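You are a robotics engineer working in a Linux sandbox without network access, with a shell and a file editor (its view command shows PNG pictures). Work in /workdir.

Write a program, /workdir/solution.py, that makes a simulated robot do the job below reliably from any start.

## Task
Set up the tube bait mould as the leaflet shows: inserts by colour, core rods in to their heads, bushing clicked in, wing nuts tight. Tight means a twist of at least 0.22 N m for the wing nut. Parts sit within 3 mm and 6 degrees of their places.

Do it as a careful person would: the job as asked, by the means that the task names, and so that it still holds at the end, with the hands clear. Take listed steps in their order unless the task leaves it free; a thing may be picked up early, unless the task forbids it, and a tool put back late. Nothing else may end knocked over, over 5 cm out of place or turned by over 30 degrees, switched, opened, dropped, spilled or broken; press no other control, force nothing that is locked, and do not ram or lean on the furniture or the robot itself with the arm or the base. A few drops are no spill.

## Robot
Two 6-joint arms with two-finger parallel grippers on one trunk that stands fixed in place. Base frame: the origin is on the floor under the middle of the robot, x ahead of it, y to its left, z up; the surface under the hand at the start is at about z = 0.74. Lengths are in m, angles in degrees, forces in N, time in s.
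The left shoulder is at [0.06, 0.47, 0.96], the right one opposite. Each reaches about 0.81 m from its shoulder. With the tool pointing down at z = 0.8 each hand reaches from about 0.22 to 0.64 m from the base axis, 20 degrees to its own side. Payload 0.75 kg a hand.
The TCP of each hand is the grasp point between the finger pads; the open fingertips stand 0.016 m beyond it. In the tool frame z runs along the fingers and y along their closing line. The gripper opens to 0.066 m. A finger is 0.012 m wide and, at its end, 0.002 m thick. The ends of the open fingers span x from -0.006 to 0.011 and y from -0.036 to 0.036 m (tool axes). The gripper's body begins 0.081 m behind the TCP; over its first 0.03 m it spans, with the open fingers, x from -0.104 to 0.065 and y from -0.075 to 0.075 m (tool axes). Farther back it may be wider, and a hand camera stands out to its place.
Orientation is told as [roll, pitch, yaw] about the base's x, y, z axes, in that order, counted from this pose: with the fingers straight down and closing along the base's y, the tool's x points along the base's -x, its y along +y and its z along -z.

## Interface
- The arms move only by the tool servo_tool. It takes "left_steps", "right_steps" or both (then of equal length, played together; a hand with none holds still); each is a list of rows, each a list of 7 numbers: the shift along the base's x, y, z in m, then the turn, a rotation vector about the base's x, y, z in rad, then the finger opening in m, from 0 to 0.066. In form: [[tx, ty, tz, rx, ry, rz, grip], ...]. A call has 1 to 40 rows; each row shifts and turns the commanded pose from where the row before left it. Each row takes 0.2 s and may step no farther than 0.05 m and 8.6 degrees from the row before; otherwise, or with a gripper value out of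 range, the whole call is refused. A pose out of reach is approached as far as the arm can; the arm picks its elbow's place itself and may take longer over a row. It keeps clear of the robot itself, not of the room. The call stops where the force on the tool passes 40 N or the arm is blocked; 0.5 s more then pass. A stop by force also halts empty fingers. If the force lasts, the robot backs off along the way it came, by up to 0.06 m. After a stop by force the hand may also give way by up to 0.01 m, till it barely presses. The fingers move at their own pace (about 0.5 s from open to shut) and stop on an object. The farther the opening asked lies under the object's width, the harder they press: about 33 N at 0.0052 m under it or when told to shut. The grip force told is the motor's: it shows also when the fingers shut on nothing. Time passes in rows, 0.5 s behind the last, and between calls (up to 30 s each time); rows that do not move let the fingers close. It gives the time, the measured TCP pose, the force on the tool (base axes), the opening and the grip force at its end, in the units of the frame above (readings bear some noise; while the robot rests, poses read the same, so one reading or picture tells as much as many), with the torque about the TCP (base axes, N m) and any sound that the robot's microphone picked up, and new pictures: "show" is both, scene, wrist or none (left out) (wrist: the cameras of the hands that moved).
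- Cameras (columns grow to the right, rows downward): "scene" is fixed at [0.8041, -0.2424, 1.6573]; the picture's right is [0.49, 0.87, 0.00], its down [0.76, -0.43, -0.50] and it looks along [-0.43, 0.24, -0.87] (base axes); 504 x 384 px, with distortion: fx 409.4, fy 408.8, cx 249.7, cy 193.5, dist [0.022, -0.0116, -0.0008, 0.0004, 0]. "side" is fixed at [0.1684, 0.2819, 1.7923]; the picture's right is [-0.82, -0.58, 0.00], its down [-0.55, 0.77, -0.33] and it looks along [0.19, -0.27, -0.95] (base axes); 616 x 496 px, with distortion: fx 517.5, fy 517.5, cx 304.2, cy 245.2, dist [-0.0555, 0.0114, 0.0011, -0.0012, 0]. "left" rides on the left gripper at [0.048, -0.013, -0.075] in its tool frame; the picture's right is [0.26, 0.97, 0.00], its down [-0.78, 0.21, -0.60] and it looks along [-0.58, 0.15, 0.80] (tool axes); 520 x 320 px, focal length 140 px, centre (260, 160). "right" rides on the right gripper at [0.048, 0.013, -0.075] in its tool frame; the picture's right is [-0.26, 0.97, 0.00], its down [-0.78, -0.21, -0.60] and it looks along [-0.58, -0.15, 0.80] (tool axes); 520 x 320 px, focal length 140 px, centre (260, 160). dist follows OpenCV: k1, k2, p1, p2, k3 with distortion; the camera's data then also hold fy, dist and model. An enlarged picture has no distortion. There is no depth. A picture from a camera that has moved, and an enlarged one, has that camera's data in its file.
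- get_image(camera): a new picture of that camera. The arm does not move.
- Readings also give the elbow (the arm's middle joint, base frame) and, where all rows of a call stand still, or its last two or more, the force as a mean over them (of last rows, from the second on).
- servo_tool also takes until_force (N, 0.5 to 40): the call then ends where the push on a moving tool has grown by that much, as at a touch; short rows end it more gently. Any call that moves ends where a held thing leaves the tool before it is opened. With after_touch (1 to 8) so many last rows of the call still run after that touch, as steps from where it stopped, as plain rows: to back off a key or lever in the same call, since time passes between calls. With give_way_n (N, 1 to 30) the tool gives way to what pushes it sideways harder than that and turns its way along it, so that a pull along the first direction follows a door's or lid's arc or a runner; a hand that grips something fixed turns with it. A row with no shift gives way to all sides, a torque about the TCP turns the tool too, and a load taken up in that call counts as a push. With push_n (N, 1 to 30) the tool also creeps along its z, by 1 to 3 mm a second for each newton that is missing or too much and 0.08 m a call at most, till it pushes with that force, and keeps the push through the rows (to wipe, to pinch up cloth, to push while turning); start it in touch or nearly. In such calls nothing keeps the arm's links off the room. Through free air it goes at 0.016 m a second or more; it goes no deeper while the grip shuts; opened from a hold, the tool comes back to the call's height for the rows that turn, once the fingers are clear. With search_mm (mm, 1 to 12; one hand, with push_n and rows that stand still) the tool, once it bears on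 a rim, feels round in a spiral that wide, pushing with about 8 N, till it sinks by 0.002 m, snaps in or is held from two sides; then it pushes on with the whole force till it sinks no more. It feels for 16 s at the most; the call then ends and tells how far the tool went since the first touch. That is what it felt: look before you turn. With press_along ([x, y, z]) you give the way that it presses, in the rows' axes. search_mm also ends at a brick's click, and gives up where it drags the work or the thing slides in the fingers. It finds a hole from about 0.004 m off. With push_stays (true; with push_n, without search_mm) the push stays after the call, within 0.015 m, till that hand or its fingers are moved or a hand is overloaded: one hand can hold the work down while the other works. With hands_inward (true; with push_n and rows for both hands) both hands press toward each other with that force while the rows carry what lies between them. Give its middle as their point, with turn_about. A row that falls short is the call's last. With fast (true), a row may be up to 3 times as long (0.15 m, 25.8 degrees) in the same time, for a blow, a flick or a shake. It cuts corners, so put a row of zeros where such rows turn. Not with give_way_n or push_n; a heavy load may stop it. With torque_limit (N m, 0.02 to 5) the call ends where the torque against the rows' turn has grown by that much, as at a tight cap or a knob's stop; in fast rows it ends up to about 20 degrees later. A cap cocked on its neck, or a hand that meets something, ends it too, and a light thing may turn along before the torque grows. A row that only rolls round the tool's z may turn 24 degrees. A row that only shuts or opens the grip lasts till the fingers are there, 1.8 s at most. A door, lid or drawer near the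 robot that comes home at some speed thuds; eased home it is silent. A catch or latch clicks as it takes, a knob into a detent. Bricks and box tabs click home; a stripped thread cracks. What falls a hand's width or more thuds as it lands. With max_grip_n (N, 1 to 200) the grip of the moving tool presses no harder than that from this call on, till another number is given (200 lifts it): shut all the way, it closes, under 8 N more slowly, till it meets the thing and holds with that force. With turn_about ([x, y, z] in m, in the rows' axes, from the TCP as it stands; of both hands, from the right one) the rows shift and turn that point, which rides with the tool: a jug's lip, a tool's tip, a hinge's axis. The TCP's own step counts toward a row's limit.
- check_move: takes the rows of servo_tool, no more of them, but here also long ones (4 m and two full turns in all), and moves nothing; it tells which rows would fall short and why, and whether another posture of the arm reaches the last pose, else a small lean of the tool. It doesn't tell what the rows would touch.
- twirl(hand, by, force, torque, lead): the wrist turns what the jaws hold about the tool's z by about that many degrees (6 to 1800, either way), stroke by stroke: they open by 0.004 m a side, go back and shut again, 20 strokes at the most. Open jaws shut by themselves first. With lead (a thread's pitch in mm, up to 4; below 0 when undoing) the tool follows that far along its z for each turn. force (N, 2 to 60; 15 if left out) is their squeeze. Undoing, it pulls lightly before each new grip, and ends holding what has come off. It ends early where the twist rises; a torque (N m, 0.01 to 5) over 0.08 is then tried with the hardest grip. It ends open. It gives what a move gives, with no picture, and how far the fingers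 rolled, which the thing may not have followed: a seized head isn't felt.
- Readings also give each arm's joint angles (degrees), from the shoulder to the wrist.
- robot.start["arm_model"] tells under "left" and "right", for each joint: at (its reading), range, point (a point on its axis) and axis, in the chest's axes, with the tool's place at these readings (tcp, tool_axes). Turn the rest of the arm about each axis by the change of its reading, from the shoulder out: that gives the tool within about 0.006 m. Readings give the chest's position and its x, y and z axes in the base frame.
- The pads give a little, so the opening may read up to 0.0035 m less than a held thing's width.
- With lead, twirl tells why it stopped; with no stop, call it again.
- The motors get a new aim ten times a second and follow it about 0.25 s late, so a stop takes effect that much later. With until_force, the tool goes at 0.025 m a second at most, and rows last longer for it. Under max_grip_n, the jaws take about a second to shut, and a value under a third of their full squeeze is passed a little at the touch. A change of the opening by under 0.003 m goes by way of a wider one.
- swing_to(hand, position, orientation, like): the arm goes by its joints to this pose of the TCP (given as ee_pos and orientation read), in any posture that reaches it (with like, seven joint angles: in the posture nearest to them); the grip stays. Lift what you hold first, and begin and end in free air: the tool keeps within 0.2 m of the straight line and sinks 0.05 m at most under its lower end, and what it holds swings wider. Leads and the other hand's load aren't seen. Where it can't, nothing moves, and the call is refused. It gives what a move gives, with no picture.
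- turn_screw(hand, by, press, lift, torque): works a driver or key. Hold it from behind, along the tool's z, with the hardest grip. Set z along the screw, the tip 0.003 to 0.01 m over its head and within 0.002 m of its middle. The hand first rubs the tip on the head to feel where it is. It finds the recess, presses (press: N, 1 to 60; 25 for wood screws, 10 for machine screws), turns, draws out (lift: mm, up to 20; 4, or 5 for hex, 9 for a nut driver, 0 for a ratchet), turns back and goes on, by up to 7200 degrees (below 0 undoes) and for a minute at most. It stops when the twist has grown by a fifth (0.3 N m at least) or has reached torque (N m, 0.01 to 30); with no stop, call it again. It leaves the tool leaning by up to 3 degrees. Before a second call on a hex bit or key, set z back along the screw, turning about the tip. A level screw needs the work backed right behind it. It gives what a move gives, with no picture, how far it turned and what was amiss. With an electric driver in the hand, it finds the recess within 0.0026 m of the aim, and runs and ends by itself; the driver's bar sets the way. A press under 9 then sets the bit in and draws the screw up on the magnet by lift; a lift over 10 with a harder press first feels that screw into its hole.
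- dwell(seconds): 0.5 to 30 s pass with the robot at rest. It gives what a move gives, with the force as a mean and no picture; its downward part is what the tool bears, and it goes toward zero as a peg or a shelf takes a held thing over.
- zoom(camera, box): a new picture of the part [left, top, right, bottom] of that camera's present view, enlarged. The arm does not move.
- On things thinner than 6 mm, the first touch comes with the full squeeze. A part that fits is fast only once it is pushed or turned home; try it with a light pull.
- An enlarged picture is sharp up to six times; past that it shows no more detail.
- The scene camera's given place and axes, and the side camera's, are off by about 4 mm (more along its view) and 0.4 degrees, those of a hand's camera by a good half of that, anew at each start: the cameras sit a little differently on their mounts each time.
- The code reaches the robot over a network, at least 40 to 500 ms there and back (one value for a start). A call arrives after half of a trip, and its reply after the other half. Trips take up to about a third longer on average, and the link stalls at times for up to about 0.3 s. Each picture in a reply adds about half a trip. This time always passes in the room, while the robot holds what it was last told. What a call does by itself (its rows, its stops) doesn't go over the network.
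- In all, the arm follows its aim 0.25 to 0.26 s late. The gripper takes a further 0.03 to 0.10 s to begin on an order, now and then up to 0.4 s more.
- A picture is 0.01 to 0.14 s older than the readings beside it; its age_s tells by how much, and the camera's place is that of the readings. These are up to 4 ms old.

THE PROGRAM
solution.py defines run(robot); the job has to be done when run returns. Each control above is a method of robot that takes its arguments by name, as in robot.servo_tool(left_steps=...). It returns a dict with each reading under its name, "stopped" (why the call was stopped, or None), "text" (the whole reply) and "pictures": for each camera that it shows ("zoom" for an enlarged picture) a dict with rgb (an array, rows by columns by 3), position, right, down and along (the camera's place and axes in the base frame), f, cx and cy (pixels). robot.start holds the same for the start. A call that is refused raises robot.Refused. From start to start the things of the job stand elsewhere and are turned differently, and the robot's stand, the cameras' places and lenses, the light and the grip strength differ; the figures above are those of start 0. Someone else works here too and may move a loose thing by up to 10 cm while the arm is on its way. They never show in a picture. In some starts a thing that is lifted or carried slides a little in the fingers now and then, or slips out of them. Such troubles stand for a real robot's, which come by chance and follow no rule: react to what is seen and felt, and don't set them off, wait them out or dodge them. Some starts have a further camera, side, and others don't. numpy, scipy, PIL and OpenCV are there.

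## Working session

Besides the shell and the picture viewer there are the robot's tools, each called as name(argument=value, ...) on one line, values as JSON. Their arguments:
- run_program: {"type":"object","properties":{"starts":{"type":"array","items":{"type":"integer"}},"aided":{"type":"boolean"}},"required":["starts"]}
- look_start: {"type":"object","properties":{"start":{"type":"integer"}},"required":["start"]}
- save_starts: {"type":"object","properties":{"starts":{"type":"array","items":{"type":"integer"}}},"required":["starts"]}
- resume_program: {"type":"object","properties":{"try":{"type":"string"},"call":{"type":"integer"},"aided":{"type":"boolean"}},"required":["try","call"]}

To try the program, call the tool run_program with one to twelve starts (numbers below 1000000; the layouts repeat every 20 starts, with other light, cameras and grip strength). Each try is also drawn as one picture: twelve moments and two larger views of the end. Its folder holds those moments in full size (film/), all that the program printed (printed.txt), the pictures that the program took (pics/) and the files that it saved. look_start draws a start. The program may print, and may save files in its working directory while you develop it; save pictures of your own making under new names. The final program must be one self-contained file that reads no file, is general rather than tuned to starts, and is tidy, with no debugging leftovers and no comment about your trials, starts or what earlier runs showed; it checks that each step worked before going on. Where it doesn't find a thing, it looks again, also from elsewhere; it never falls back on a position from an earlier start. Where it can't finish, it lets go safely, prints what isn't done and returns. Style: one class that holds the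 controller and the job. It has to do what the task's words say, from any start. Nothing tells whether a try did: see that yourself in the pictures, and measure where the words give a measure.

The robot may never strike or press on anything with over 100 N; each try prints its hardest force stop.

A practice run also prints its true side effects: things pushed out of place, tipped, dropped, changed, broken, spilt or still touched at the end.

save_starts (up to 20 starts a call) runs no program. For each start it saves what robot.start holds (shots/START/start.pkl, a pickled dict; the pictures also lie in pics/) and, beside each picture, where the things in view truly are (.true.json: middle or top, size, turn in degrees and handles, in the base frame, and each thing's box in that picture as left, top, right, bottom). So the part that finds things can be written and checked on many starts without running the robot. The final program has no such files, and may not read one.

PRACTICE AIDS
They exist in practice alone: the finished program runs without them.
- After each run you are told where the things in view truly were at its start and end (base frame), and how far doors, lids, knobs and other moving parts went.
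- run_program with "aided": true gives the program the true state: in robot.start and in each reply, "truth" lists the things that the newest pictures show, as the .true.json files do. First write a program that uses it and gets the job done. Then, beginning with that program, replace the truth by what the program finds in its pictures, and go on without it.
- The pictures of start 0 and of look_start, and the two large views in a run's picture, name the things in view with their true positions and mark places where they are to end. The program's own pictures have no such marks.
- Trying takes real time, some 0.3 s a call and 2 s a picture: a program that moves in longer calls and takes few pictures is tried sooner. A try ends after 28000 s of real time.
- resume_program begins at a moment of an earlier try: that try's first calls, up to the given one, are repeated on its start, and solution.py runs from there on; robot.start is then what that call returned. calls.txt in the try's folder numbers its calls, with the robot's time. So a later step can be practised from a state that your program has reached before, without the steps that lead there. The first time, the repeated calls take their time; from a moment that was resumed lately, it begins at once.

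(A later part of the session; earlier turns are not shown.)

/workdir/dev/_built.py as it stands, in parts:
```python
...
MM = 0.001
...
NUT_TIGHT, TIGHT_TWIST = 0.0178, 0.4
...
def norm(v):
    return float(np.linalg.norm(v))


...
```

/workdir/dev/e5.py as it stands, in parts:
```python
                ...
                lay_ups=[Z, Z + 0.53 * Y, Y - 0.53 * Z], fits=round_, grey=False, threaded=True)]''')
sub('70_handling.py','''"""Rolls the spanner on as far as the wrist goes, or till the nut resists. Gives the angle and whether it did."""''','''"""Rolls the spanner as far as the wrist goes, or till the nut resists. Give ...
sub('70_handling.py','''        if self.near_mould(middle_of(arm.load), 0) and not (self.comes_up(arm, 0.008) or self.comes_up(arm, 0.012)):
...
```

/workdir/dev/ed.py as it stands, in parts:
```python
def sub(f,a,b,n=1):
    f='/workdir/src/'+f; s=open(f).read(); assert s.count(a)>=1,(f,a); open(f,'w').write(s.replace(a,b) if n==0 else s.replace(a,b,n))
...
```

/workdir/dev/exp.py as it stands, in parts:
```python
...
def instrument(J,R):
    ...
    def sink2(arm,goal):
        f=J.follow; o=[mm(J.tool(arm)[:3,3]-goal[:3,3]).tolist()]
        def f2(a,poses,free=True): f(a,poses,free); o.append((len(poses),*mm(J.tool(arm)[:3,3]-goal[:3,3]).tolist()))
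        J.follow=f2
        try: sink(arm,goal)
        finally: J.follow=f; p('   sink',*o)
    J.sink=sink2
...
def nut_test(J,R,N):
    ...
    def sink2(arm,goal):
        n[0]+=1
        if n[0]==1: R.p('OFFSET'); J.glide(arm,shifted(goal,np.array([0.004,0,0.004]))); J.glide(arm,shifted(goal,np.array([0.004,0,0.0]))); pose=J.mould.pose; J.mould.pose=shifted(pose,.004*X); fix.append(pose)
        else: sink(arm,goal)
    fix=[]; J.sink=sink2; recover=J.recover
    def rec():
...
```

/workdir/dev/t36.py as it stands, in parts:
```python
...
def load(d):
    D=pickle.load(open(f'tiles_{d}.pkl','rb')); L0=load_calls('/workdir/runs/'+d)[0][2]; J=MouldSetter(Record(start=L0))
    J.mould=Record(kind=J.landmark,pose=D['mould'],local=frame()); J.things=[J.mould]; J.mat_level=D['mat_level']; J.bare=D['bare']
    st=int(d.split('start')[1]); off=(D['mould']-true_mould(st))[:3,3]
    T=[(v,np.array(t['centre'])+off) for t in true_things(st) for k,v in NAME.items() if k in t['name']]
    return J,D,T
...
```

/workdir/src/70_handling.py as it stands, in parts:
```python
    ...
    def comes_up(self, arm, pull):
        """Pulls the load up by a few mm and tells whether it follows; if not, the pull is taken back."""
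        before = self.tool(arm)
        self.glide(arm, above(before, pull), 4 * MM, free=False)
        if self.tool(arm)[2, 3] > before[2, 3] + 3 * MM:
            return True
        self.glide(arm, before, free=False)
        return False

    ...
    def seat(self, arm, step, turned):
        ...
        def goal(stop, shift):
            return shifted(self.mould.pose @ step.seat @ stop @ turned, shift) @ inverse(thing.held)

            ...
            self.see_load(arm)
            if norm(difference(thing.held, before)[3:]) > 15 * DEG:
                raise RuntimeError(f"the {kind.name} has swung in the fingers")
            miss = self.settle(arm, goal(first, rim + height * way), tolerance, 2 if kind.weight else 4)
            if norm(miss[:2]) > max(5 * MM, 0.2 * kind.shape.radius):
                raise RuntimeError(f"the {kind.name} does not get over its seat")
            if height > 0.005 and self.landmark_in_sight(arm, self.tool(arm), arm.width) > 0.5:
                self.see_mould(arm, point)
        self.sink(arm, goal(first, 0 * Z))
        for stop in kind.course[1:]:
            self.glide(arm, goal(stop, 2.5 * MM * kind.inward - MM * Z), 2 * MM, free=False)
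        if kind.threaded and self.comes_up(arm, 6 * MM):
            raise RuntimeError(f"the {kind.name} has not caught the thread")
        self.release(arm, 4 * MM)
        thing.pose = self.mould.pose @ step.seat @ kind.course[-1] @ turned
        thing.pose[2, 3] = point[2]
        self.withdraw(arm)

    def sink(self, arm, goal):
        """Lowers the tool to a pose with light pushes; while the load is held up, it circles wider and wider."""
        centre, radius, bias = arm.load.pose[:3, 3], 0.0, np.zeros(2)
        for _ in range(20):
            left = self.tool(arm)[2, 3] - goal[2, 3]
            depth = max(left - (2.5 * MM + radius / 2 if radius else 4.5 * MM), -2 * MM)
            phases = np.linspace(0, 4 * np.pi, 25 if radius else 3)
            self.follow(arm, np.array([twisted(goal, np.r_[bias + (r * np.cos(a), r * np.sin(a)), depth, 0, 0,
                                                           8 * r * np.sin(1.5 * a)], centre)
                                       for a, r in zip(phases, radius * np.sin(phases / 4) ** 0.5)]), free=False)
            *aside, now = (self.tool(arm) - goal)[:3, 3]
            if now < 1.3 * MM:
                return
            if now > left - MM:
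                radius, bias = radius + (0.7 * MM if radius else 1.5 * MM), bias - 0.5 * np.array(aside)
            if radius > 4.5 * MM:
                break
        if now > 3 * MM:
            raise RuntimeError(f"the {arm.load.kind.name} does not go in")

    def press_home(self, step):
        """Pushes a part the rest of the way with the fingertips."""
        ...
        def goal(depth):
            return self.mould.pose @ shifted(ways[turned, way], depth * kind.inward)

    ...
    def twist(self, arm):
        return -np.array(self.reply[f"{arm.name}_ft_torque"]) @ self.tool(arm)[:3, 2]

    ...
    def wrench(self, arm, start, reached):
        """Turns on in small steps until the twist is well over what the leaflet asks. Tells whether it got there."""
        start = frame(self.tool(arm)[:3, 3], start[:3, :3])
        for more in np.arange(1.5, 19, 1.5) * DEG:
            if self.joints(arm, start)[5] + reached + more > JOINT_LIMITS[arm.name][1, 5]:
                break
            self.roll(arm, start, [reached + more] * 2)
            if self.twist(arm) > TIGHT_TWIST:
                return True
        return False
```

```bash
cd /workdir; cat src/10_shapes.py src/20_image.py
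```

```text
# ---------------------------------------------------------------- shapes (given in mm, kept in m)

def line(start, end, step=1.0):
    """Edge samples: rows of a point and the edge's direction there."""
    start, end = np.array(start, float), np.array(end, float)
    count = max(1, int(norm(end - start) / step))
    points = start + np.outer((np.arange(count) + 0.5) / count, end - start)
    return np.hstack([points * MM, np.tile(unit(end - start), (count, 1))])


def chain(corners, step=1.0):
    return np.vstack([line(a, b, step) for a, b in zip(corners, corners[1:])])


def ring(centre, radius, step=1.5, u=X, v=Y):
    count = max(8, int(2 * np.pi * radius / step))
    a = (np.arange(count) + 0.5)[:, None] * 2 * np.pi / count
    points = np.array(centre) + radius * (np.cos(a) * u + np.sin(a) * v)
    return np.hstack([points * MM, np.cos(a) * v - np.sin(a) * u])


def block_edges(xs, ys, zs, step):
    return np.vstack([line((xs[0], y, z), (xs[1], y, z), step) for y in ys for z in zs]
                     + [line((x, ys[0], z), (x, ys[1], z), step) for x in xs for z in zs]
                     + [line((x, y, zs[0]), (x, y, zs[1]), step) for x in xs for y in ys])


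def drum(profile, at=(0, 0)):
    """Corners of a convex turned body from (radius, height) pairs."""
    a = np.arange(12) * np.pi / 6
    return np.vstack([np.c_[at[0] + r * np.cos(a), at[1] + r * np.sin(a), np.full(12, z)] for r, z in profile])


def skin(corners, step):
    """Points all over the surface of a convex body."""
    points = []
    for a, b, c in corners[ConvexHull(corners).simplices]:
        count = int(max(norm(b - a), norm(c - a), norm(c - b)) / step * 2) + 1
        i, j = np.triu_indices(count + 1)
        points.append(a + np.outer(i / count, b - a) + np.outer(1 - j / count, c - a))
    points = np.vstack(points)
    cells = np.unique(np.round(points / step), axis=0, return_index=True)[1]
    return np.vstack([corners, points[cells]])


def shape(bodies, edges=(), flanks=()):
    """A rigid model: convex bodies, fixed edges, and round flanks (x, y, radius, low, high) seen as outlines."""
    faces = [np.unique(ConvexHull(body * MM).equations.round(7), axis=0) for body in bodies]
    most = max(len(f) for f in faces)
    corners = np.vstack(bodies) * MM
    middle = (corners.min(0) + corners.max(0)) / 2
    return Record(planes=np.array([np.resize(f, (most, 4)) for f in faces]), corners=corners, middle=middle,
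                  radius=np.linalg.norm(corners - middle, axis=1).max(), flanks=flanks, templates={},
                  edges=np.vstack(edges) if len(edges) else np.zeros((0, 6)), bodies=[body * MM for body in bodies])


def hidden(model, points, eye, margin, grazing=0.0):
    """Which points the model, grown by the margin, hides from the eye (all in the model's frame).

    A point that is seen along a face, at an angle under grazing, counts as hidden too.
    """
    normals = model.planes[..., :3]
    near = points @ normals.transpose(0, 2, 1) + model.planes[:, None, :, 3] - margin
    slope = (normals @ eye + model.planes[..., 3] - margin - grazing * norm(eye - model.middle))[:, None] - near
    cut = -near / np.where(np.abs(slope) < 1e-9, 1e-9, slope)
    enter = np.where(slope <= -1e-9, cut, 0).max(2)
    leave = np.where(slope > -1e-9, cut, 1).min(2)
    return (np.maximum(enter, 0) < np.minimum(leave, 1)).any(0)


def inside(model, points, margin):
    return (points @ model.planes[..., :3].transpose(0, 2, 1) + model.planes[:, None, :, 3] < margin).all(2).any(0)


def seen_edges(model, eye):
    """The model's edge samples and outlines that it does not itself hide from the eye."""
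    edges = [model.edges[~hidden(model, model.edges[:, :3], eye, -0.15 * MM, 10 * DEG)]]
    for x, y, radius, low, high in model.flanks:
        towards = eye[:2] / MM - (x, y)
        if norm(towards) > radius * 1.2:
            for side in (-1, 1):
                a = heading(towards) + side * np.arccos(radius / norm(towards))
                u, v = x + radius * np.cos(a), y + radius * np.sin(a)
                outline = line((u, v, low), (u, v, high), max(1.0, (high - low) / 30))
                edges.append(outline[~hidden(model, outline[:, :3], eye, -0.15 * MM)])
    return np.vstack(edges)


POCKET_X, POCKET_DEPTH, POCKET_PITCH = -27.0, 10.0, 28.0
PIN_HOLES = ((-35.0, -85.0), (35.0, 85.0))
STUDS = ((0.0, -85.0), (0.0, 85.0))
SPRUE, KNOB = (34.0, 0.0), (-3.0, 0.0)
MOULD_HEIGHT, LID_HEIGHT, STUD_HEIGHT, MAT_HEIGHT = 26.0, 12.5, 25.0, 11.0


def mould_shape():
    """The lower half, from the middle of its top face."""
    bodies = [lattice((-50, 50), (-100, 100), (-MOULD_HEIGHT, -POCKET_DEPTH)),
              lattice((-13.7, 50), (-100, 100), (-POCKET_DEPTH - 1, 0)),
              lattice((-50, -40.3), (-100, 100), (-POCKET_DEPTH - 1, 0))]
    walls = [(-100, -66.3), (66.3, 100)] + [(y - 3.7, y + 3.7) for y in (-42, -14, 14, 42)]
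    bodies += [lattice((-41, -13), ys, (-POCKET_DEPTH - 1, 0)) for ys in walls]
    bodies += [drum([(4, 0), (4, STUD_HEIGHT - 2.5), (3, STUD_HEIGHT)], at) for at in STUDS]
    edges = [chain([(-50, -62, 0), (-50, -100, 0), (50, -100, 0), (50, 100, 0), (-50, 100, 0), (-50, 62, 0)], 3)]
    edges += [line((-50, y - 9, 0), (-50, y + 9, 0), 3) for y in (-42, -14, 14, 42)]
    edges += [line((x, y, -20), (x, y, 0), 3) for x in (-50, 50) for y in (-100, 100)]
    edges += [ring((-50, k * POCKET_PITCH, -17), 3.8, 2, Y, Z) for k in range(-2, 3)]
    edges += [ring((*at, STUD_HEIGHT), 3) for at in STUDS]
    edges += [ring((*at, 0), 6.1, 2) for at in PIN_HOLES] + [line((35.3, -58, 0), (35.3, 58, 0), 6)]
    for y in np.arange(-2, 3) * POCKET_PITCH:
        edges.append(ring((POCKET_X, y, -POCKET_DEPTH), 6.9, 2.5))
        for s in (-1, 1):
            edges += [chain([(-40.2, y + 5 * s, 0), (-40.2, y + 10.2 * s, 0), (-13.8, y + 10.2 * s, 0),
                             (-13.8, y + 6 * s, 0)], 3.5),
                      line((-12, y + 5.2 * s, 0), (18, y + 5.2 * s, 0), 6),
                      line((-49, y + 3.7 * s, 0), (-41, y + 3.7 * s, 0), 3.9)]
    return shape(bodies, edges, [(*at, 4, 2, STUD_HEIGHT - 3) for at in STUDS])


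def lid_shape():
    """From the middle of its underside."""
    top, knob = LID_HEIGHT, ((13.7, 23.2), (13.8, 38.8), (10.6, 41.6))
    edges = [block_edges((-50.1, 50.1), (-100.1, 100.1), (0, top), 3), ring((*SPRUE, top), 8.1)]
    edges += [ring((*at, top), 6.0) for at in PIN_HOLES] + [ring((*at, top), 4.5) for at in STUDS]
    edges += [ring((*KNOB, z), r, 2.5) for r, z in knob]
    bodies = [lattice((-50, 50), (-100, 100), (0, top)), drum([(7, top), (7, 24)], KNOB), drum(knob, KNOB)]
    return shape(bodies, edges, [(*KNOB, 13.8, 24, 38)])


def pin_shape():
    profile = ((4.5, -15), (5.97, -13.4), (5.97, 13.4), (4.5, 15))
    return shape([drum(profile)], [ring((0, 0, z), r, 1.2) for r, z in profile], [(0, 0, 5.95, -13, 13)])


def insert_shape():
    """From its middle, the groove along x and open upwards."""
    bodies = [lattice((-12.8, 12.8), (-9.7, 9.7), (-7.7, -2.6))]
    groove = [(4 * np.cos(a), 1.5 - 4 * np.sin(a)) for a in np.linspace(0, np.pi, 7)]
    edges = []
    for s in (-1, 1):
        bodies.append(lattice((-12.8, 12.8), (4.9 * s, 9.8 * s), (-6, 7.5)))
        rail = [(-12.87, 4.9), (12.87, 4.9), (12.87, 9.86), (-12.87, 9.86), (-12.87, 4.9)]
        edges += [chain([(x, y * s, 7.55) for x, y in rail], 1.2),
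                  chain([(12.87 * s, *corner) for corner in [(4, 6), *groove, (-4, 6)]], 1.2),
                  line((-12, 9.7 * s, -7.7), (12, 9.7 * s, -7.7), 1.2),
                  line((12.9 * s, -9, -7.7), (12.9 * s, 9, -7.7), 1.2)]
        edges += [line((x, 9.78 * s, -6.5), (x, 9.78 * s, 7), 1.2) for x in (-12.82, 12.82)]
    return shape(bodies, edges)


def rod_shape():
    """From the underside of its head, z towards the tip."""
    head = ((6.5, -18), (7.1, -17.4), (7.1, -0.3))
    edges = [ring((0, 0, z), r) for r, z in (*head, (2.1, 67.6))]
    bodies = [drum(head), drum([(3.5, -0.3), (3.5, 63), (1.5, 69)])]
    return shape(bodies, edges, [(0, 0, 7.15, -17, -1), (0, 0, 3.55, 1, 63)])


def bushing_shape():
    """From the underside of its collar."""
    rims = ((12.2, 12), (8.5, 12), (7.4, 11.9), (12.3, 2.4), (12.4, 0), (7.4, -11))
    bodies = [drum([(12.4, 0), (12.5, 11.5), (12.2, 12)]), drum([(7.4, -11), (8, -10), (8, 0)])]
    return shape(bodies, [ring((0, 0, z), r) for r, z in rims], [(0, 0, 12.4, 0, 11.5), (0, 0, 8, -10, 0)])


def washer_shape():
    edges = [ring((0, 0, z * side), r) for r, z in ((11.93, 2.1), (5.15, 2.5)) for side in (-1, 1)]
    return shape([drum([(11.4, -2.5), (11.9, -2.1), (11.9, 2.1), (11.4, 2.5)])], edges)


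def nut_shape():
    """From the middle of its underside, the wings along x."""
    wing = [(8.1, 2.6), (13.5, 3.8), (20.3, 11.4), (20.6, 13.9), (19.9, 19.6), (17.4, 21.4), (13.8, 21.4), (7.5, 11.7)]
    hub = ((8.45, 0), (8.45, 9.25), (7, 10.9))
    bodies = [drum(hub)] + [np.array([(x * s, y, z) for x, z in wing for y in (-1.95, 1.95)]) for s in (-1, 1)]
    edges = [ring((0, 0, z), r, 1.2) for r, z in (*hub, (4.65, 10.9))]
    edges += [chain([(x * s, y, z) for x, z in wing]) for s in (-1, 1) for y in (-1.95, 1.95)]
    return shape(bodies, edges, [(0, 0, 8.45, 0, 9.25)])


def finger_shape(side):
    """One finger in the tool's frame, its tip in the plane y = 0."""
    tip = ((-2, 8, 0, 16.5), (-2, 8, 1.7, 16.5))
    middle = ((-16, 17.5, 4.4, -30), (-14, 19, 22, -30))
    root = ((-18, 22, 5, -46), (-23, 33, 24, -42), (-22, 32, 27, -55), (-15, 25, 0, -80), (-15, 25, 28, -80))
    bodies = [np.array([(x, y * side, z) for *xs, y, z in rows for x in xs], float)
              for rows in (tip + middle, middle + root)]
    return shape(bodies)


def palm_shape():
    """The rest of the hand in the tool's frame: rail, cameras and wrist."""
    return shape([lattice((-25, 28), (-75, 75), (-115, -78)), lattice((36, 65), (-26, 26), (-104, -79)),
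                  lattice((-104, -25), (-26, 26), (-140, -81)), lattice((-35, 35), (-35, 35), (-235, -110))])


def hand_points(step):
    """Points on the hand in the tool's frame, each with the side to which it moves as the fingers open."""
    pad = lattice((-6, 0, 6), (0, 2), (10, 15.5)) * MM
    finger = np.vstack([pad] + [skin(body, step * k) for k, body in enumerate(finger_shape(1).bodies, 1)])
    palm = np.vstack([skin(body + 4 * MM * np.sign(body - body.mean(0)), 4 * step) for body in palm_shape().bodies])
    return np.vstack([np.c_[finger * (1, side, 1), np.full(len(finger), side)] for side in (-1, 1)]
                     + [np.c_[palm, np.zeros(len(palm))]])

# ---------------------------------------------------------------- edges in pictures

def make_shot(picture, cast=0.0):
    """A picture with its camera. Its tint is the colour as two numbers, free of brightness and the camera's cast."""
    axes = Rotation.from_matrix(np.array([picture[k] for k in ("right", "down", "along")]).T).as_matrix()
    rgb = np.ascontiguousarray(picture["rgb"])
    image = cv2.GaussianBlur(rgb.astype(np.float32), (0, 0), 0.7) + 30
    tint = np.log(image) @ np.float32([[0.82, 0], [-0.41, 0.71], [-0.41, -0.71]]) - np.float32(cast)
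    return Record(rgb=rgb, image=image, tint=tint, size=np.array(rgb.shape[1::-1]), covers=[], maps={},
                  f=picture["f"], centre=np.array([picture["cx"], picture["cy"]]),
                  pose=frame(picture["position"], axes))


def pixels(shot, points):
    local = carry(inverse(shot.pose), points)
    return local[..., :2] / np.maximum(local[..., 2:], 1e-3) * shot.f + shot.centre


def sample(image, uv):
    grid = (uv - 0.5).astype(np.float32).reshape(len(uv), -1, 2)
    values = cv2.remap(image, grid, None, cv2.INTER_LINEAR, borderMode=cv2.BORDER_REPLICATE)
    return values.reshape(*uv.shape[:-1], -1)


def in_view(shot, points):
    """Which points are inside the picture and not behind one of the shot's covers."""
    uv, eye = pixels(shot, points), shot.pose[:3, 3]
    seen = (uv > 3).all(1) & (uv < shot.size - 3).all(1) & ((points - eye) @ shot.pose[:3, 2] > 0.02)
    for model, pose, margin in shot.covers:
        way, middle = points - eye, carry(pose, model.middle) - eye
        along = np.clip(way @ middle / (way * way).sum(1), 0, 1)
        near = seen & (np.linalg.norm(middle - along[:, None] * way, axis=1) < model.radius + margin)
        if near.any():
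            back = inverse(pose)
            seen[near] = ~hidden(model, carry(back, points[near]), carry(back, eye), margin)
    return seen


def visible_edges(shot, model, pose, covered=True):
    """The model's edge samples that the shot should show, in the model's frame."""
    edges = seen_edges(model, carry(inverse(pose), shot.pose[:3, 3]))
    return edges[in_view(shot, carry(pose, edges[:, :3]))] if covered else edges


def project_edges(shot, edges, poses):
    """Camera-frame points, pixels and picture normals of edge samples, for one or many poses."""
    relative = inverse(shot.pose) @ poses
    axes = relative[..., :3, :3].swapaxes(-1, -2)
    points, directions = edges[..., :3] @ axes + relative[..., None, :3, 3], edges[..., 3:] @ axes
    depth = np.maximum(points[..., 2:], 1e-3)
    along = unit(directions[..., :2] - points[..., :2] * directions[..., 2:] / depth)
    return points, points[..., :2] / depth * shot.f + shot.centre, along[..., ::-1] * (-1, 1)


def tints(shot, points):
    return sample(shot.tint, pixels(shot, points))


def edge_candidates(shot, uv, normals, reach):
    """Offsets along each normal at which the picture has an edge, and how distinct each is (0 to 1)."""
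    steps, sideways = np.arange(-reach - 2, reach + 3.0), normals[:, ::-1] * (1, -1)
    grid = (uv[:, None, None] + steps[None, :, None, None] * normals[:, None, None]
            + np.array([-1.5, 0, 1.5])[None, None, :, None] * sideways[:, None, None])
    profile = sample(shot.image, grid).mean(2)
    slope = np.linalg.norm(profile[:, 2:] - profile[:, :-2], axis=2) / 2
    before, here, after = slope[:, :-2], slope[:, 1:-1], slope[:, 2:]
    contrast = np.where((here >= before) & (here > after), here, 0) / profile[:, 2:-2].mean(2)
    fraction = np.clip(0.5 * (before - after) / np.minimum(before - 2 * here + after, -1e-9), -0.5, 0.5)
    rows, best = np.arange(len(uv))[:, None], np.argsort(-contrast, 1)[:, :4]
    contrast = contrast[rows, best] ** 2
    return steps[2:-2][best] + fraction[rows, best], contrast / (contrast + 0.04 ** 2)


def edge_maps(shot, step):
    """For eight directions and every step pixels, how near an edge of that direction is (0 to 255)."""
    if not shot.maps:
        logarithm = np.log(shot.image)
        gx, gy = (cv2.Sobel(logarithm, -1, *order, scale=1 / 8) for order in ((1, 0), (0, 1)))
        xx, yy, xy = (gx * gx).sum(2), (gy * gy).sum(2), (gx * gy).sum(2)
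        strength, direction = (xx + yy) / (xx + yy + 0.05 ** 2), 0.5 * np.arctan2(2 * xy, xx - yy)
        shot.maps[0] = [(255 * strength * np.exp(-8 * np.sin(direction - k * np.pi / 8) ** 2)).astype(np.uint8)
                        for k in range(8)]
    if step not in shot.maps:
        disc = cv2.getStructuringElement(cv2.MORPH_ELLIPSE, (2 * step + 1,) * 2)
        maps = np.array([cv2.GaussianBlur(cv2.dilate(layer, disc), (0, 0), step * 0.7)[step // 2::step, step // 2::step]
                         for layer in shot.maps[0]])
        shot.maps[step] = np.maximum(maps - 0.5 * np.roll(maps, 4, 0), 0).astype(np.uint8)
    return shot.maps[step]


def template(model, direction):
    """A fixed number of the edge samples that show from about this direction."""
    if direction not in model.templates:
        edges = seen_edges(model, model.middle + 0.2 * unit(np.array(direction)))
        count = 64 if model.radius < 0.06 else 160
        model.templates[direction] = edges[np.linspace(0, len(edges) - 1, count).astype(int)]
    return model.templates[direction]


def sweep(shots, model, poses, offsets, slack):
    """How well the model's edges lie on those of the shots, for each pose and each shift of it (0 to 1)."""
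    centre, scores = carry(poses[0], model.middle), np.zeros((len(poses), len(offsets)), np.float32)
    for shot in shots:
        eyes = unit((inverse(poses) @ shot.pose[:, 3])[:, :3] - model.middle)
        edges = np.array([template(model, tuple(eye)) for eye in np.round(eyes * 5).astype(int).tolist()])
        _, uv, normals = project_edges(shot, edges, poses)
        layer = np.round(np.arctan2(normals[..., 1], normals[..., 0]) / np.pi * 8).astype(int) % 8
        step = max(1, round(slack * shot.f / norm(centre - shot.pose[:3, 3])))
        shifts = np.round((pixels(shot, centre + offsets) - pixels(shot, centre)) / step).clip(-90, 90).astype(int)
        low, size = shifts.min(0), np.ptp(shifts, axis=0) + 1
        maps = np.pad(edge_maps(shot, step), ((0, 0), (size[1],) * 2, (size[0],) * 2))
        windows = sliding_window_view(maps, size[::-1], (1, 2))
        u, v = np.moveaxis(np.clip(uv // step + low + size, 0, np.array(windows.shape[2:0:-1]) - 1).astype(int), -1, 0)
        for k in range(0, len(poses), 50):
            sums = windows[layer[k:k + 50], v[k:k + 50], u[k:k + 50]].sum(1, dtype=np.uint16)
            scores[k:k + 50] += sums[:, shifts[:, 1] - low[1], shifts[:, 0] - low[0]] / (255 * edges.shape[1])
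    return scores / len(shots)


def guesses(shots, model, poses, offsets, slack, count, apart=0.0, least=None):
    """The best few poses of a sweep: differently turned, or at least so far apart."""
    scores, best = sweep(shots, model, poses, offsets, slack), []
    least = 0.8 * scores.max() if least is None else least
    for _ in range(count):
        pose, offset = np.unravel_index(scores.argmax(), scores.shape)
        if scores[pose, offset] <= least:
            break
        best.append(shifted(poses[pose], offsets[offset]))
        if apart:
            scores[:, np.linalg.norm(offsets - offsets[offset], axis=1) < apart] = 0
        else:
            scores[(poses[:, :3, :3] * poses[pose, :3, :3]).sum((1, 2)) > 1 + 2 * np.cos(20 * DEG)] = 0
    return best


def fit(shots, model, prior, covariance, start=None, centre=None, coarse=4.0, fine=0.7):
    """Fits the model's pose to the edges in the shots, held to a prior pose with that covariance of its twist.

    Edges are sought first coarse and at last fine pixels away. The score is the share of them that was found.
    """
    centre = prior[:3, 3] if centre is None else centre
    stiffness = np.linalg.inv(covariance + 1e-12 * np.eye(6))
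    twist = np.zeros(6)
    if start is not None:
        twist[3:] = turn_vector(start[:3, :3] @ prior[:3, :3].T)
        twist[:3] = start[:3, 3] - twisted(prior, twist, centre)[:3, 3]
    result = Record(pose=prior, twist=np.zeros(6), score=0.0, count=0, information=np.zeros((6, 6)))
    edges = None
    widths = [*np.geomspace(max(coarse, fine), fine, int(3 * np.log(max(coarse / fine, 1))) + 2), fine]
    for stage, width in enumerate(widths):
        pose, rows = twisted(prior, twist, centre), []
        if stage % 3 == 0:
            edges = [visible_edges(shot, model, pose) for shot in shots]
        for shot, seen in zip(shots, edges):
            if len(seen):
                points, uv, normals = project_edges(shot, seen, pose)
                pull = np.c_[normals, -(normals * points[:, :2]).sum(1) / points[:, 2]] * shot.f / points[:, 2:]
                pull = pull @ shot.pose[:3, :3].T
                lever = np.cross(carry(pose, seen[:, :3]) - centre - twist[:3], pull)
                noise = np.hypot(0.9, 0.35 * MM * shot.f / points[:, 2])
                candidates = edge_candidates(shot, uv, normals, int(2.5 * width + 2))
                rows.append((np.hstack([pull, lever]), noise, *candidates))
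        if sum(len(row[0]) for row in rows) < 12:
            return result
        jacobian, noise, offsets, weights = (np.concatenate(column) for column in zip(*rows))
        step = np.zeros(6)
        for _ in range(4):
            share = weights * np.exp(-0.5 * ((offsets - (jacobian @ step)[:, None]) / width) ** 2)
            share /= share.sum(1)[:, None] + 0.15
            weight = 1 / (noise ** 2 + width ** 2)
            information = jacobian.T @ (jacobian * (share.sum(1) * weight)[:, None])
            step = np.linalg.solve(information + stiffness,
                                   jacobian.T @ ((share * offsets).sum(1) * weight) - stiffness @ twist)
        twist = np.r_[twist[:3] + step[:3], turn_vector(turn(step[3:]) @ turn(twist[3:]))]
    return Record(pose=twisted(prior, twist, centre), twist=twist, score=float(share.sum() / max(len(share), 45)),
                  count=len(share), information=information)


def scale_of(shot, pose):
    """Pixels for each metre at that pose."""
    return shot.f / norm(pose[:3, 3] - shot.pose[:3, 3])


def unless_beaten(expected, others):
    """The expected fit, unless another one is clearly better."""
    return max([expected] + [found for found in others if found.score > expected.score + 0.1],
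               key=lambda found: found.score)


def match(shot, model, prior, covariance, centre=None):
    """A fit that also starts from the best places of a sweep, if the covariance lets the model be far off."""
    middle = carry(prior, model.middle)
    across, yaw = (3 * np.sqrt(v) for v in (max(covariance[0, 0], covariance[1, 1]), covariance[5, 5]))
    slack = max(0.8 * MM, (across + min(yaw, 0.3) * model.radius) / 14)
    coarse = max(4.0, 1.2 * slack * scale_of(shot, prior))
    best = fit([shot], model, prior, covariance, prior, centre, coarse)
    if across * scale_of(shot, prior) > 10:
        steps, turns = (np.arange(-int(n), int(n) + 1) for n in (across / slack, yaw * model.radius / slack / 1.5))
        poses = np.array([twisted(prior, np.r_[0, 0, 0, k * 1.5 * slack / model.radius * Z], middle) for k in turns])
        starts = guesses([shot], model, poses, lattice(steps, steps, [0]) * slack, slack, 2, 3 * slack)
        best = unless_beaten(best, [fit([shot], model, prior, covariance, start, centre, coarse) for start in starts])
    return best


def agree(shots, model, prior, covariance):
    """A fit to several shots that may disagree a little; each shot scores it after a small fit of its own."""
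    scale = scale_of(shots[0], prior)
    found = fit(shots, model, prior, covariance, centre=carry(prior, model.middle),
                coarse=min(14.0, (1.5 * MM + 0.03 * model.radius) * scale), fine=max(1.0, 0.4 * MM * scale))
    singles = [fit([shot], model, found.pose, doubt(0.6, 0.6, 0.6, 0.6)) for shot in shots]
    found.score = float(np.mean([single.score for single in singles]))
    return found


def tint_of(shot, model, pose):
    """The colour of a small part."""
    points = model.middle + 0.75 * (seen_edges(model, carry(inverse(pose), shot.pose[:3, 3]))[:, :3] - model.middle)
    return np.median(tints(shot, carry(pose, points)), 0)


def openness(shot, model, pose):
    """The share of a band round a small part's outline that shows mat, or one plain colour."""
    outline = pixels(shot, carry(pose, model.corners))[:, None] + 4 * MM * scale_of(shot, pose) * spins(12)[:, :2, 0]
    outline = cv2.convexHull(outline.reshape(-1, 2).astype(np.int32))
    band = shot.tint[cv2.polylines(np.zeros(shot.size[::-1], np.uint8), [outline], True, 1, 3) > 0]
    if not len(band):
        return 0.0
    return np.mean(np.linalg.norm(band[:, None] - [MAT_TINT, np.median(band, 0)], axis=2).min(1) < 0.1)
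```

```bash
cd /workdir; ls runs/034_start147 | grep -v ck_; head -c 1500 runs/034_start147/calls.txt; echo; tail -n 12 runs/034_start147/calls.txt | cut -c1-400; ls runs/034_start147/pics | wc -l; du -sh runs; df -h /workdir | tail -1; cat dev/ed.py; cat dev/lint.py
```

```text
calls.pkl
calls.txt
film
film.png
log.txt
o
pics
printed.txt
solution.py
start.pkl
1 2.2 s swing_to
2 6.4 s servo_tool
3 7.5 s swing_to
4 11.3 s servo_tool
5 11.7 s zoom
6 12.9 s zoom
7 13.6 s zoom
8 22.8 s servo_tool
9 25.2 s servo_tool
10 25.6 s zoom
11 35.1 s servo_tool
12 39.7 s servo_tool
13 40.0 s zoom
14 47.5 s servo_tool
15 47.8 s zoom
16 51.7 s servo_tool
17 52.0 s zoom
18 60.2 s servo_tool
19 60.5 s zoom
20 65.8 s servo_tool
21 71.5 s servo_tool
22 71.8 s zoom
23 81.5 s servo_tool
24 82.7 s servo_tool
25 83.0 s zoom
26 89.9 s servo_tool
27 90.2 s zoom
28 98.5 s servo_tool
29 98.9 s zoom
30 107.8 s servo_tool
31 108.2 s zoom
32 112.5 s servo_tool
33 112.9 s zoom
34 114.1 s zoom
35 114.8 s zoom
36 115.4 s zoom
37 116.4 s zoom
38 117.6 s zoom
39 118.4 s zoom
40 119.1 s zoom
41 120.1 s zoom
42 121.9 s zoom
43 123.8 s zoom
44 124.8 s zoom
45 125.6 s zoom
46 126.7 s zoom
47 128.3 s zoom
48 129.9 s zoom
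49 131.0 s zoom
50 134.2 s servo_tool
51 134.6 s zoom
52 135.3 s zoom
53 135.9 s zoom
54 136.6 s zoom
55 137.5 s zoom
56 138.5 s zoom
57 139.3 s zoom
58 140.3 s zoom
59 141.5 s zoom
60 144.1 s servo_tool
61 144.4 s zoom
62 145.0 s zoom
63 145.6 s zoom
64 146.5 s zoom
65 151.2 s servo_tool
66 151.4 s zoom
67 152.2 s zoom
68 152.8 s zoom
69 153.6 s zoom
70 154.6 s zoom
71 156.2 s zoom
72 157.6 s zoom
73 165.5 s servo_tool
74 165.8 s zoom
75 166.9 s zoom
76 167.6 s zoom
77 168.4 s zoom
78 169.5 s zoom
79 170.6 s zoom
80 171.7 s zoom
81 173.0 s zoom
82 174.3 s zoom
83 175.8 s zoom
84 177.2 s zoom
85 180.3 s servo_tool
86 180.7 s zoom
87 181.5 s zoom
88 182.3 
1103 2258.5 s servo_tool
1104 2260.4 s servo_tool
1105 2261.4 s servo_tool
1106 2271.0 s servo_tool
1107 2272.2 s servo_tool
1108 2273.5 s servo_tool
1109 2275.2 s servo_tool
1110 2276.7 s servo_tool
1111 2278.6 s servo_tool
1112 2279.7 s swing_to
1113 2287.4 s servo_tool
1114 2288.8 s servo_tool
878
7.3G	runs
/dev/vda        252G  9.2G   73G  12% /
def sub(f,a,b,n=1):
    f='/workdir/src/'+f; s=open(f).read(); assert s.count(a)>=1,(f,a); open(f,'w').write(s.replace(a,b) if n==0 else s.replace(a,b,n))
def between(f,a,b,new):
    f='/workdir/src/'+f; s=open(f).read(); i=s.index(a); j=s.index(b,i) if b else len(s); open(f,'w').write(s[:i]+new+s[j:])
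import ast,builtins,symtable,re,core
src=open('_built.py').read(); T=symtable.symtable(src,'b','exec'); G={s.get_name() for s in T.get_symbols() if s.is_assigned() or s.is_imported() or s.is_namespace()}
used=set()
def walk(t):
    for s in t.get_symbols():
        if s.is_global() and s.is_referenced():
            used.add(s.get_name())
            if s.get_name() not in G and not hasattr(builtins,s.get_name()): print('undefined',t.get_name(),s.get_name())
        elif t.get_type()=='function' and s.is_local() and not s.is_referenced() and not s.get_name().startswith(('_','.')) and not any(s.get_name() in c.get_identifiers() for c in t.get_children()): print('unused local',t.get_name(),s.get_name())
    for c in t.get_children(): walk(c)
walk(T); print('unused globals',G-used)
tree=ast.parse(src); C=[n for n in tree.body if isinstance(n,ast.ClassDef)][0]
M={f.name for f in C.body if isinstance(f,ast.FunctionDef)}; A={(n.attr,type(n.ctx).__name__) for n in ast.walk(C) if isinstance(n,ast.Attribute) and isinstance(n.value,ast.Name) and n.value.id=='self'}
S={a for a,c in A if c=='Store'}; L={a for a,c in A if c=='Load'}
print('missing attrs',L-S-M,'unused',(S|M)-L)
print('long lines',[i+1 for i,l in enumerate(src.splitlines()) if len(l)>120],len(src.splitlines()))
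```

```bash
cd /workdir/dev; python - <<'E'
from ed import *
sub('70_handling.py','before[2, 3] + 3 * MM','before[2, 3] + 2 * MM')
sub('70_handling.py','''        self.sink(arm, goal(first, 0 * Z))
''','''        if self.sink(arm, goal(first, 0 * Z)) > 1.9 * MM and kind.threaded:
            raise RuntimeError(f"the {kind.name} is not on its stud")
''')
sub('70_handling.py','''        """Lowers the tool to a pose with light pushes; while the load is held up, it circles wider and wider."""
''','''        """Lowers the tool to a pose with light pushes; while the load is held up, it circles wider and wider.

        Gives how far aside of the pose it ends.
        """
''')
sub('70_handling.py','''            if now < 1.3 * MM:
                return
            if now > left - MM:
                radius, bias = radius + (0.7 * MM if radius else 1.5 * MM), bias - 0.5 * np.array(aside)
            if radius > 4.5 * MM:
                break
        if now > 3 * MM:
            raise RuntimeError(f"the {arm.load.kind.name} does not go in")
''','''            if now > left - MM:
                radius, bias = radius + (0.7 * MM if radius else 1.5 * MM), bias - 0.5 * np.array(aside)
            if now < 1.3 * MM or radius > 4.5 * MM:
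                break
        if now > 3 * MM:
            raise RuntimeError(f"the {arm.load.kind.name} does not go in")
        return norm(aside)
''')
sub('70_handling.py','''            if self.twist(arm) > TIGHT_TWIST:
''','''            if self.twist(arm) > TIGHT_TWIST:
                print(f"The wing nut is tight at {self.twist(arm):.2f} N m.")
''')
s=open('exp.py').read()
s=s.replace("try: sink(arm,goal)\n        finally","try: return sink(arm,goal)\n        finally")
s=s.replace("        else: sink(arm,goal)\n","        else: return sink(arm,goal)\n        return 0\n")
open('exp.py','w').write(s)
E
echo '{}' > cfg.json; python -c "import core"; python lint.py | grep -v "unused local"; grep -n "return sink" exp.py
```

```text
unused globals {'run'}
missing attrs set() unused {'__init__', 'run'}
long lines [] 1890
59:        try: return sink(arm,goal)
138:        else: return sink(arm,goal)
```

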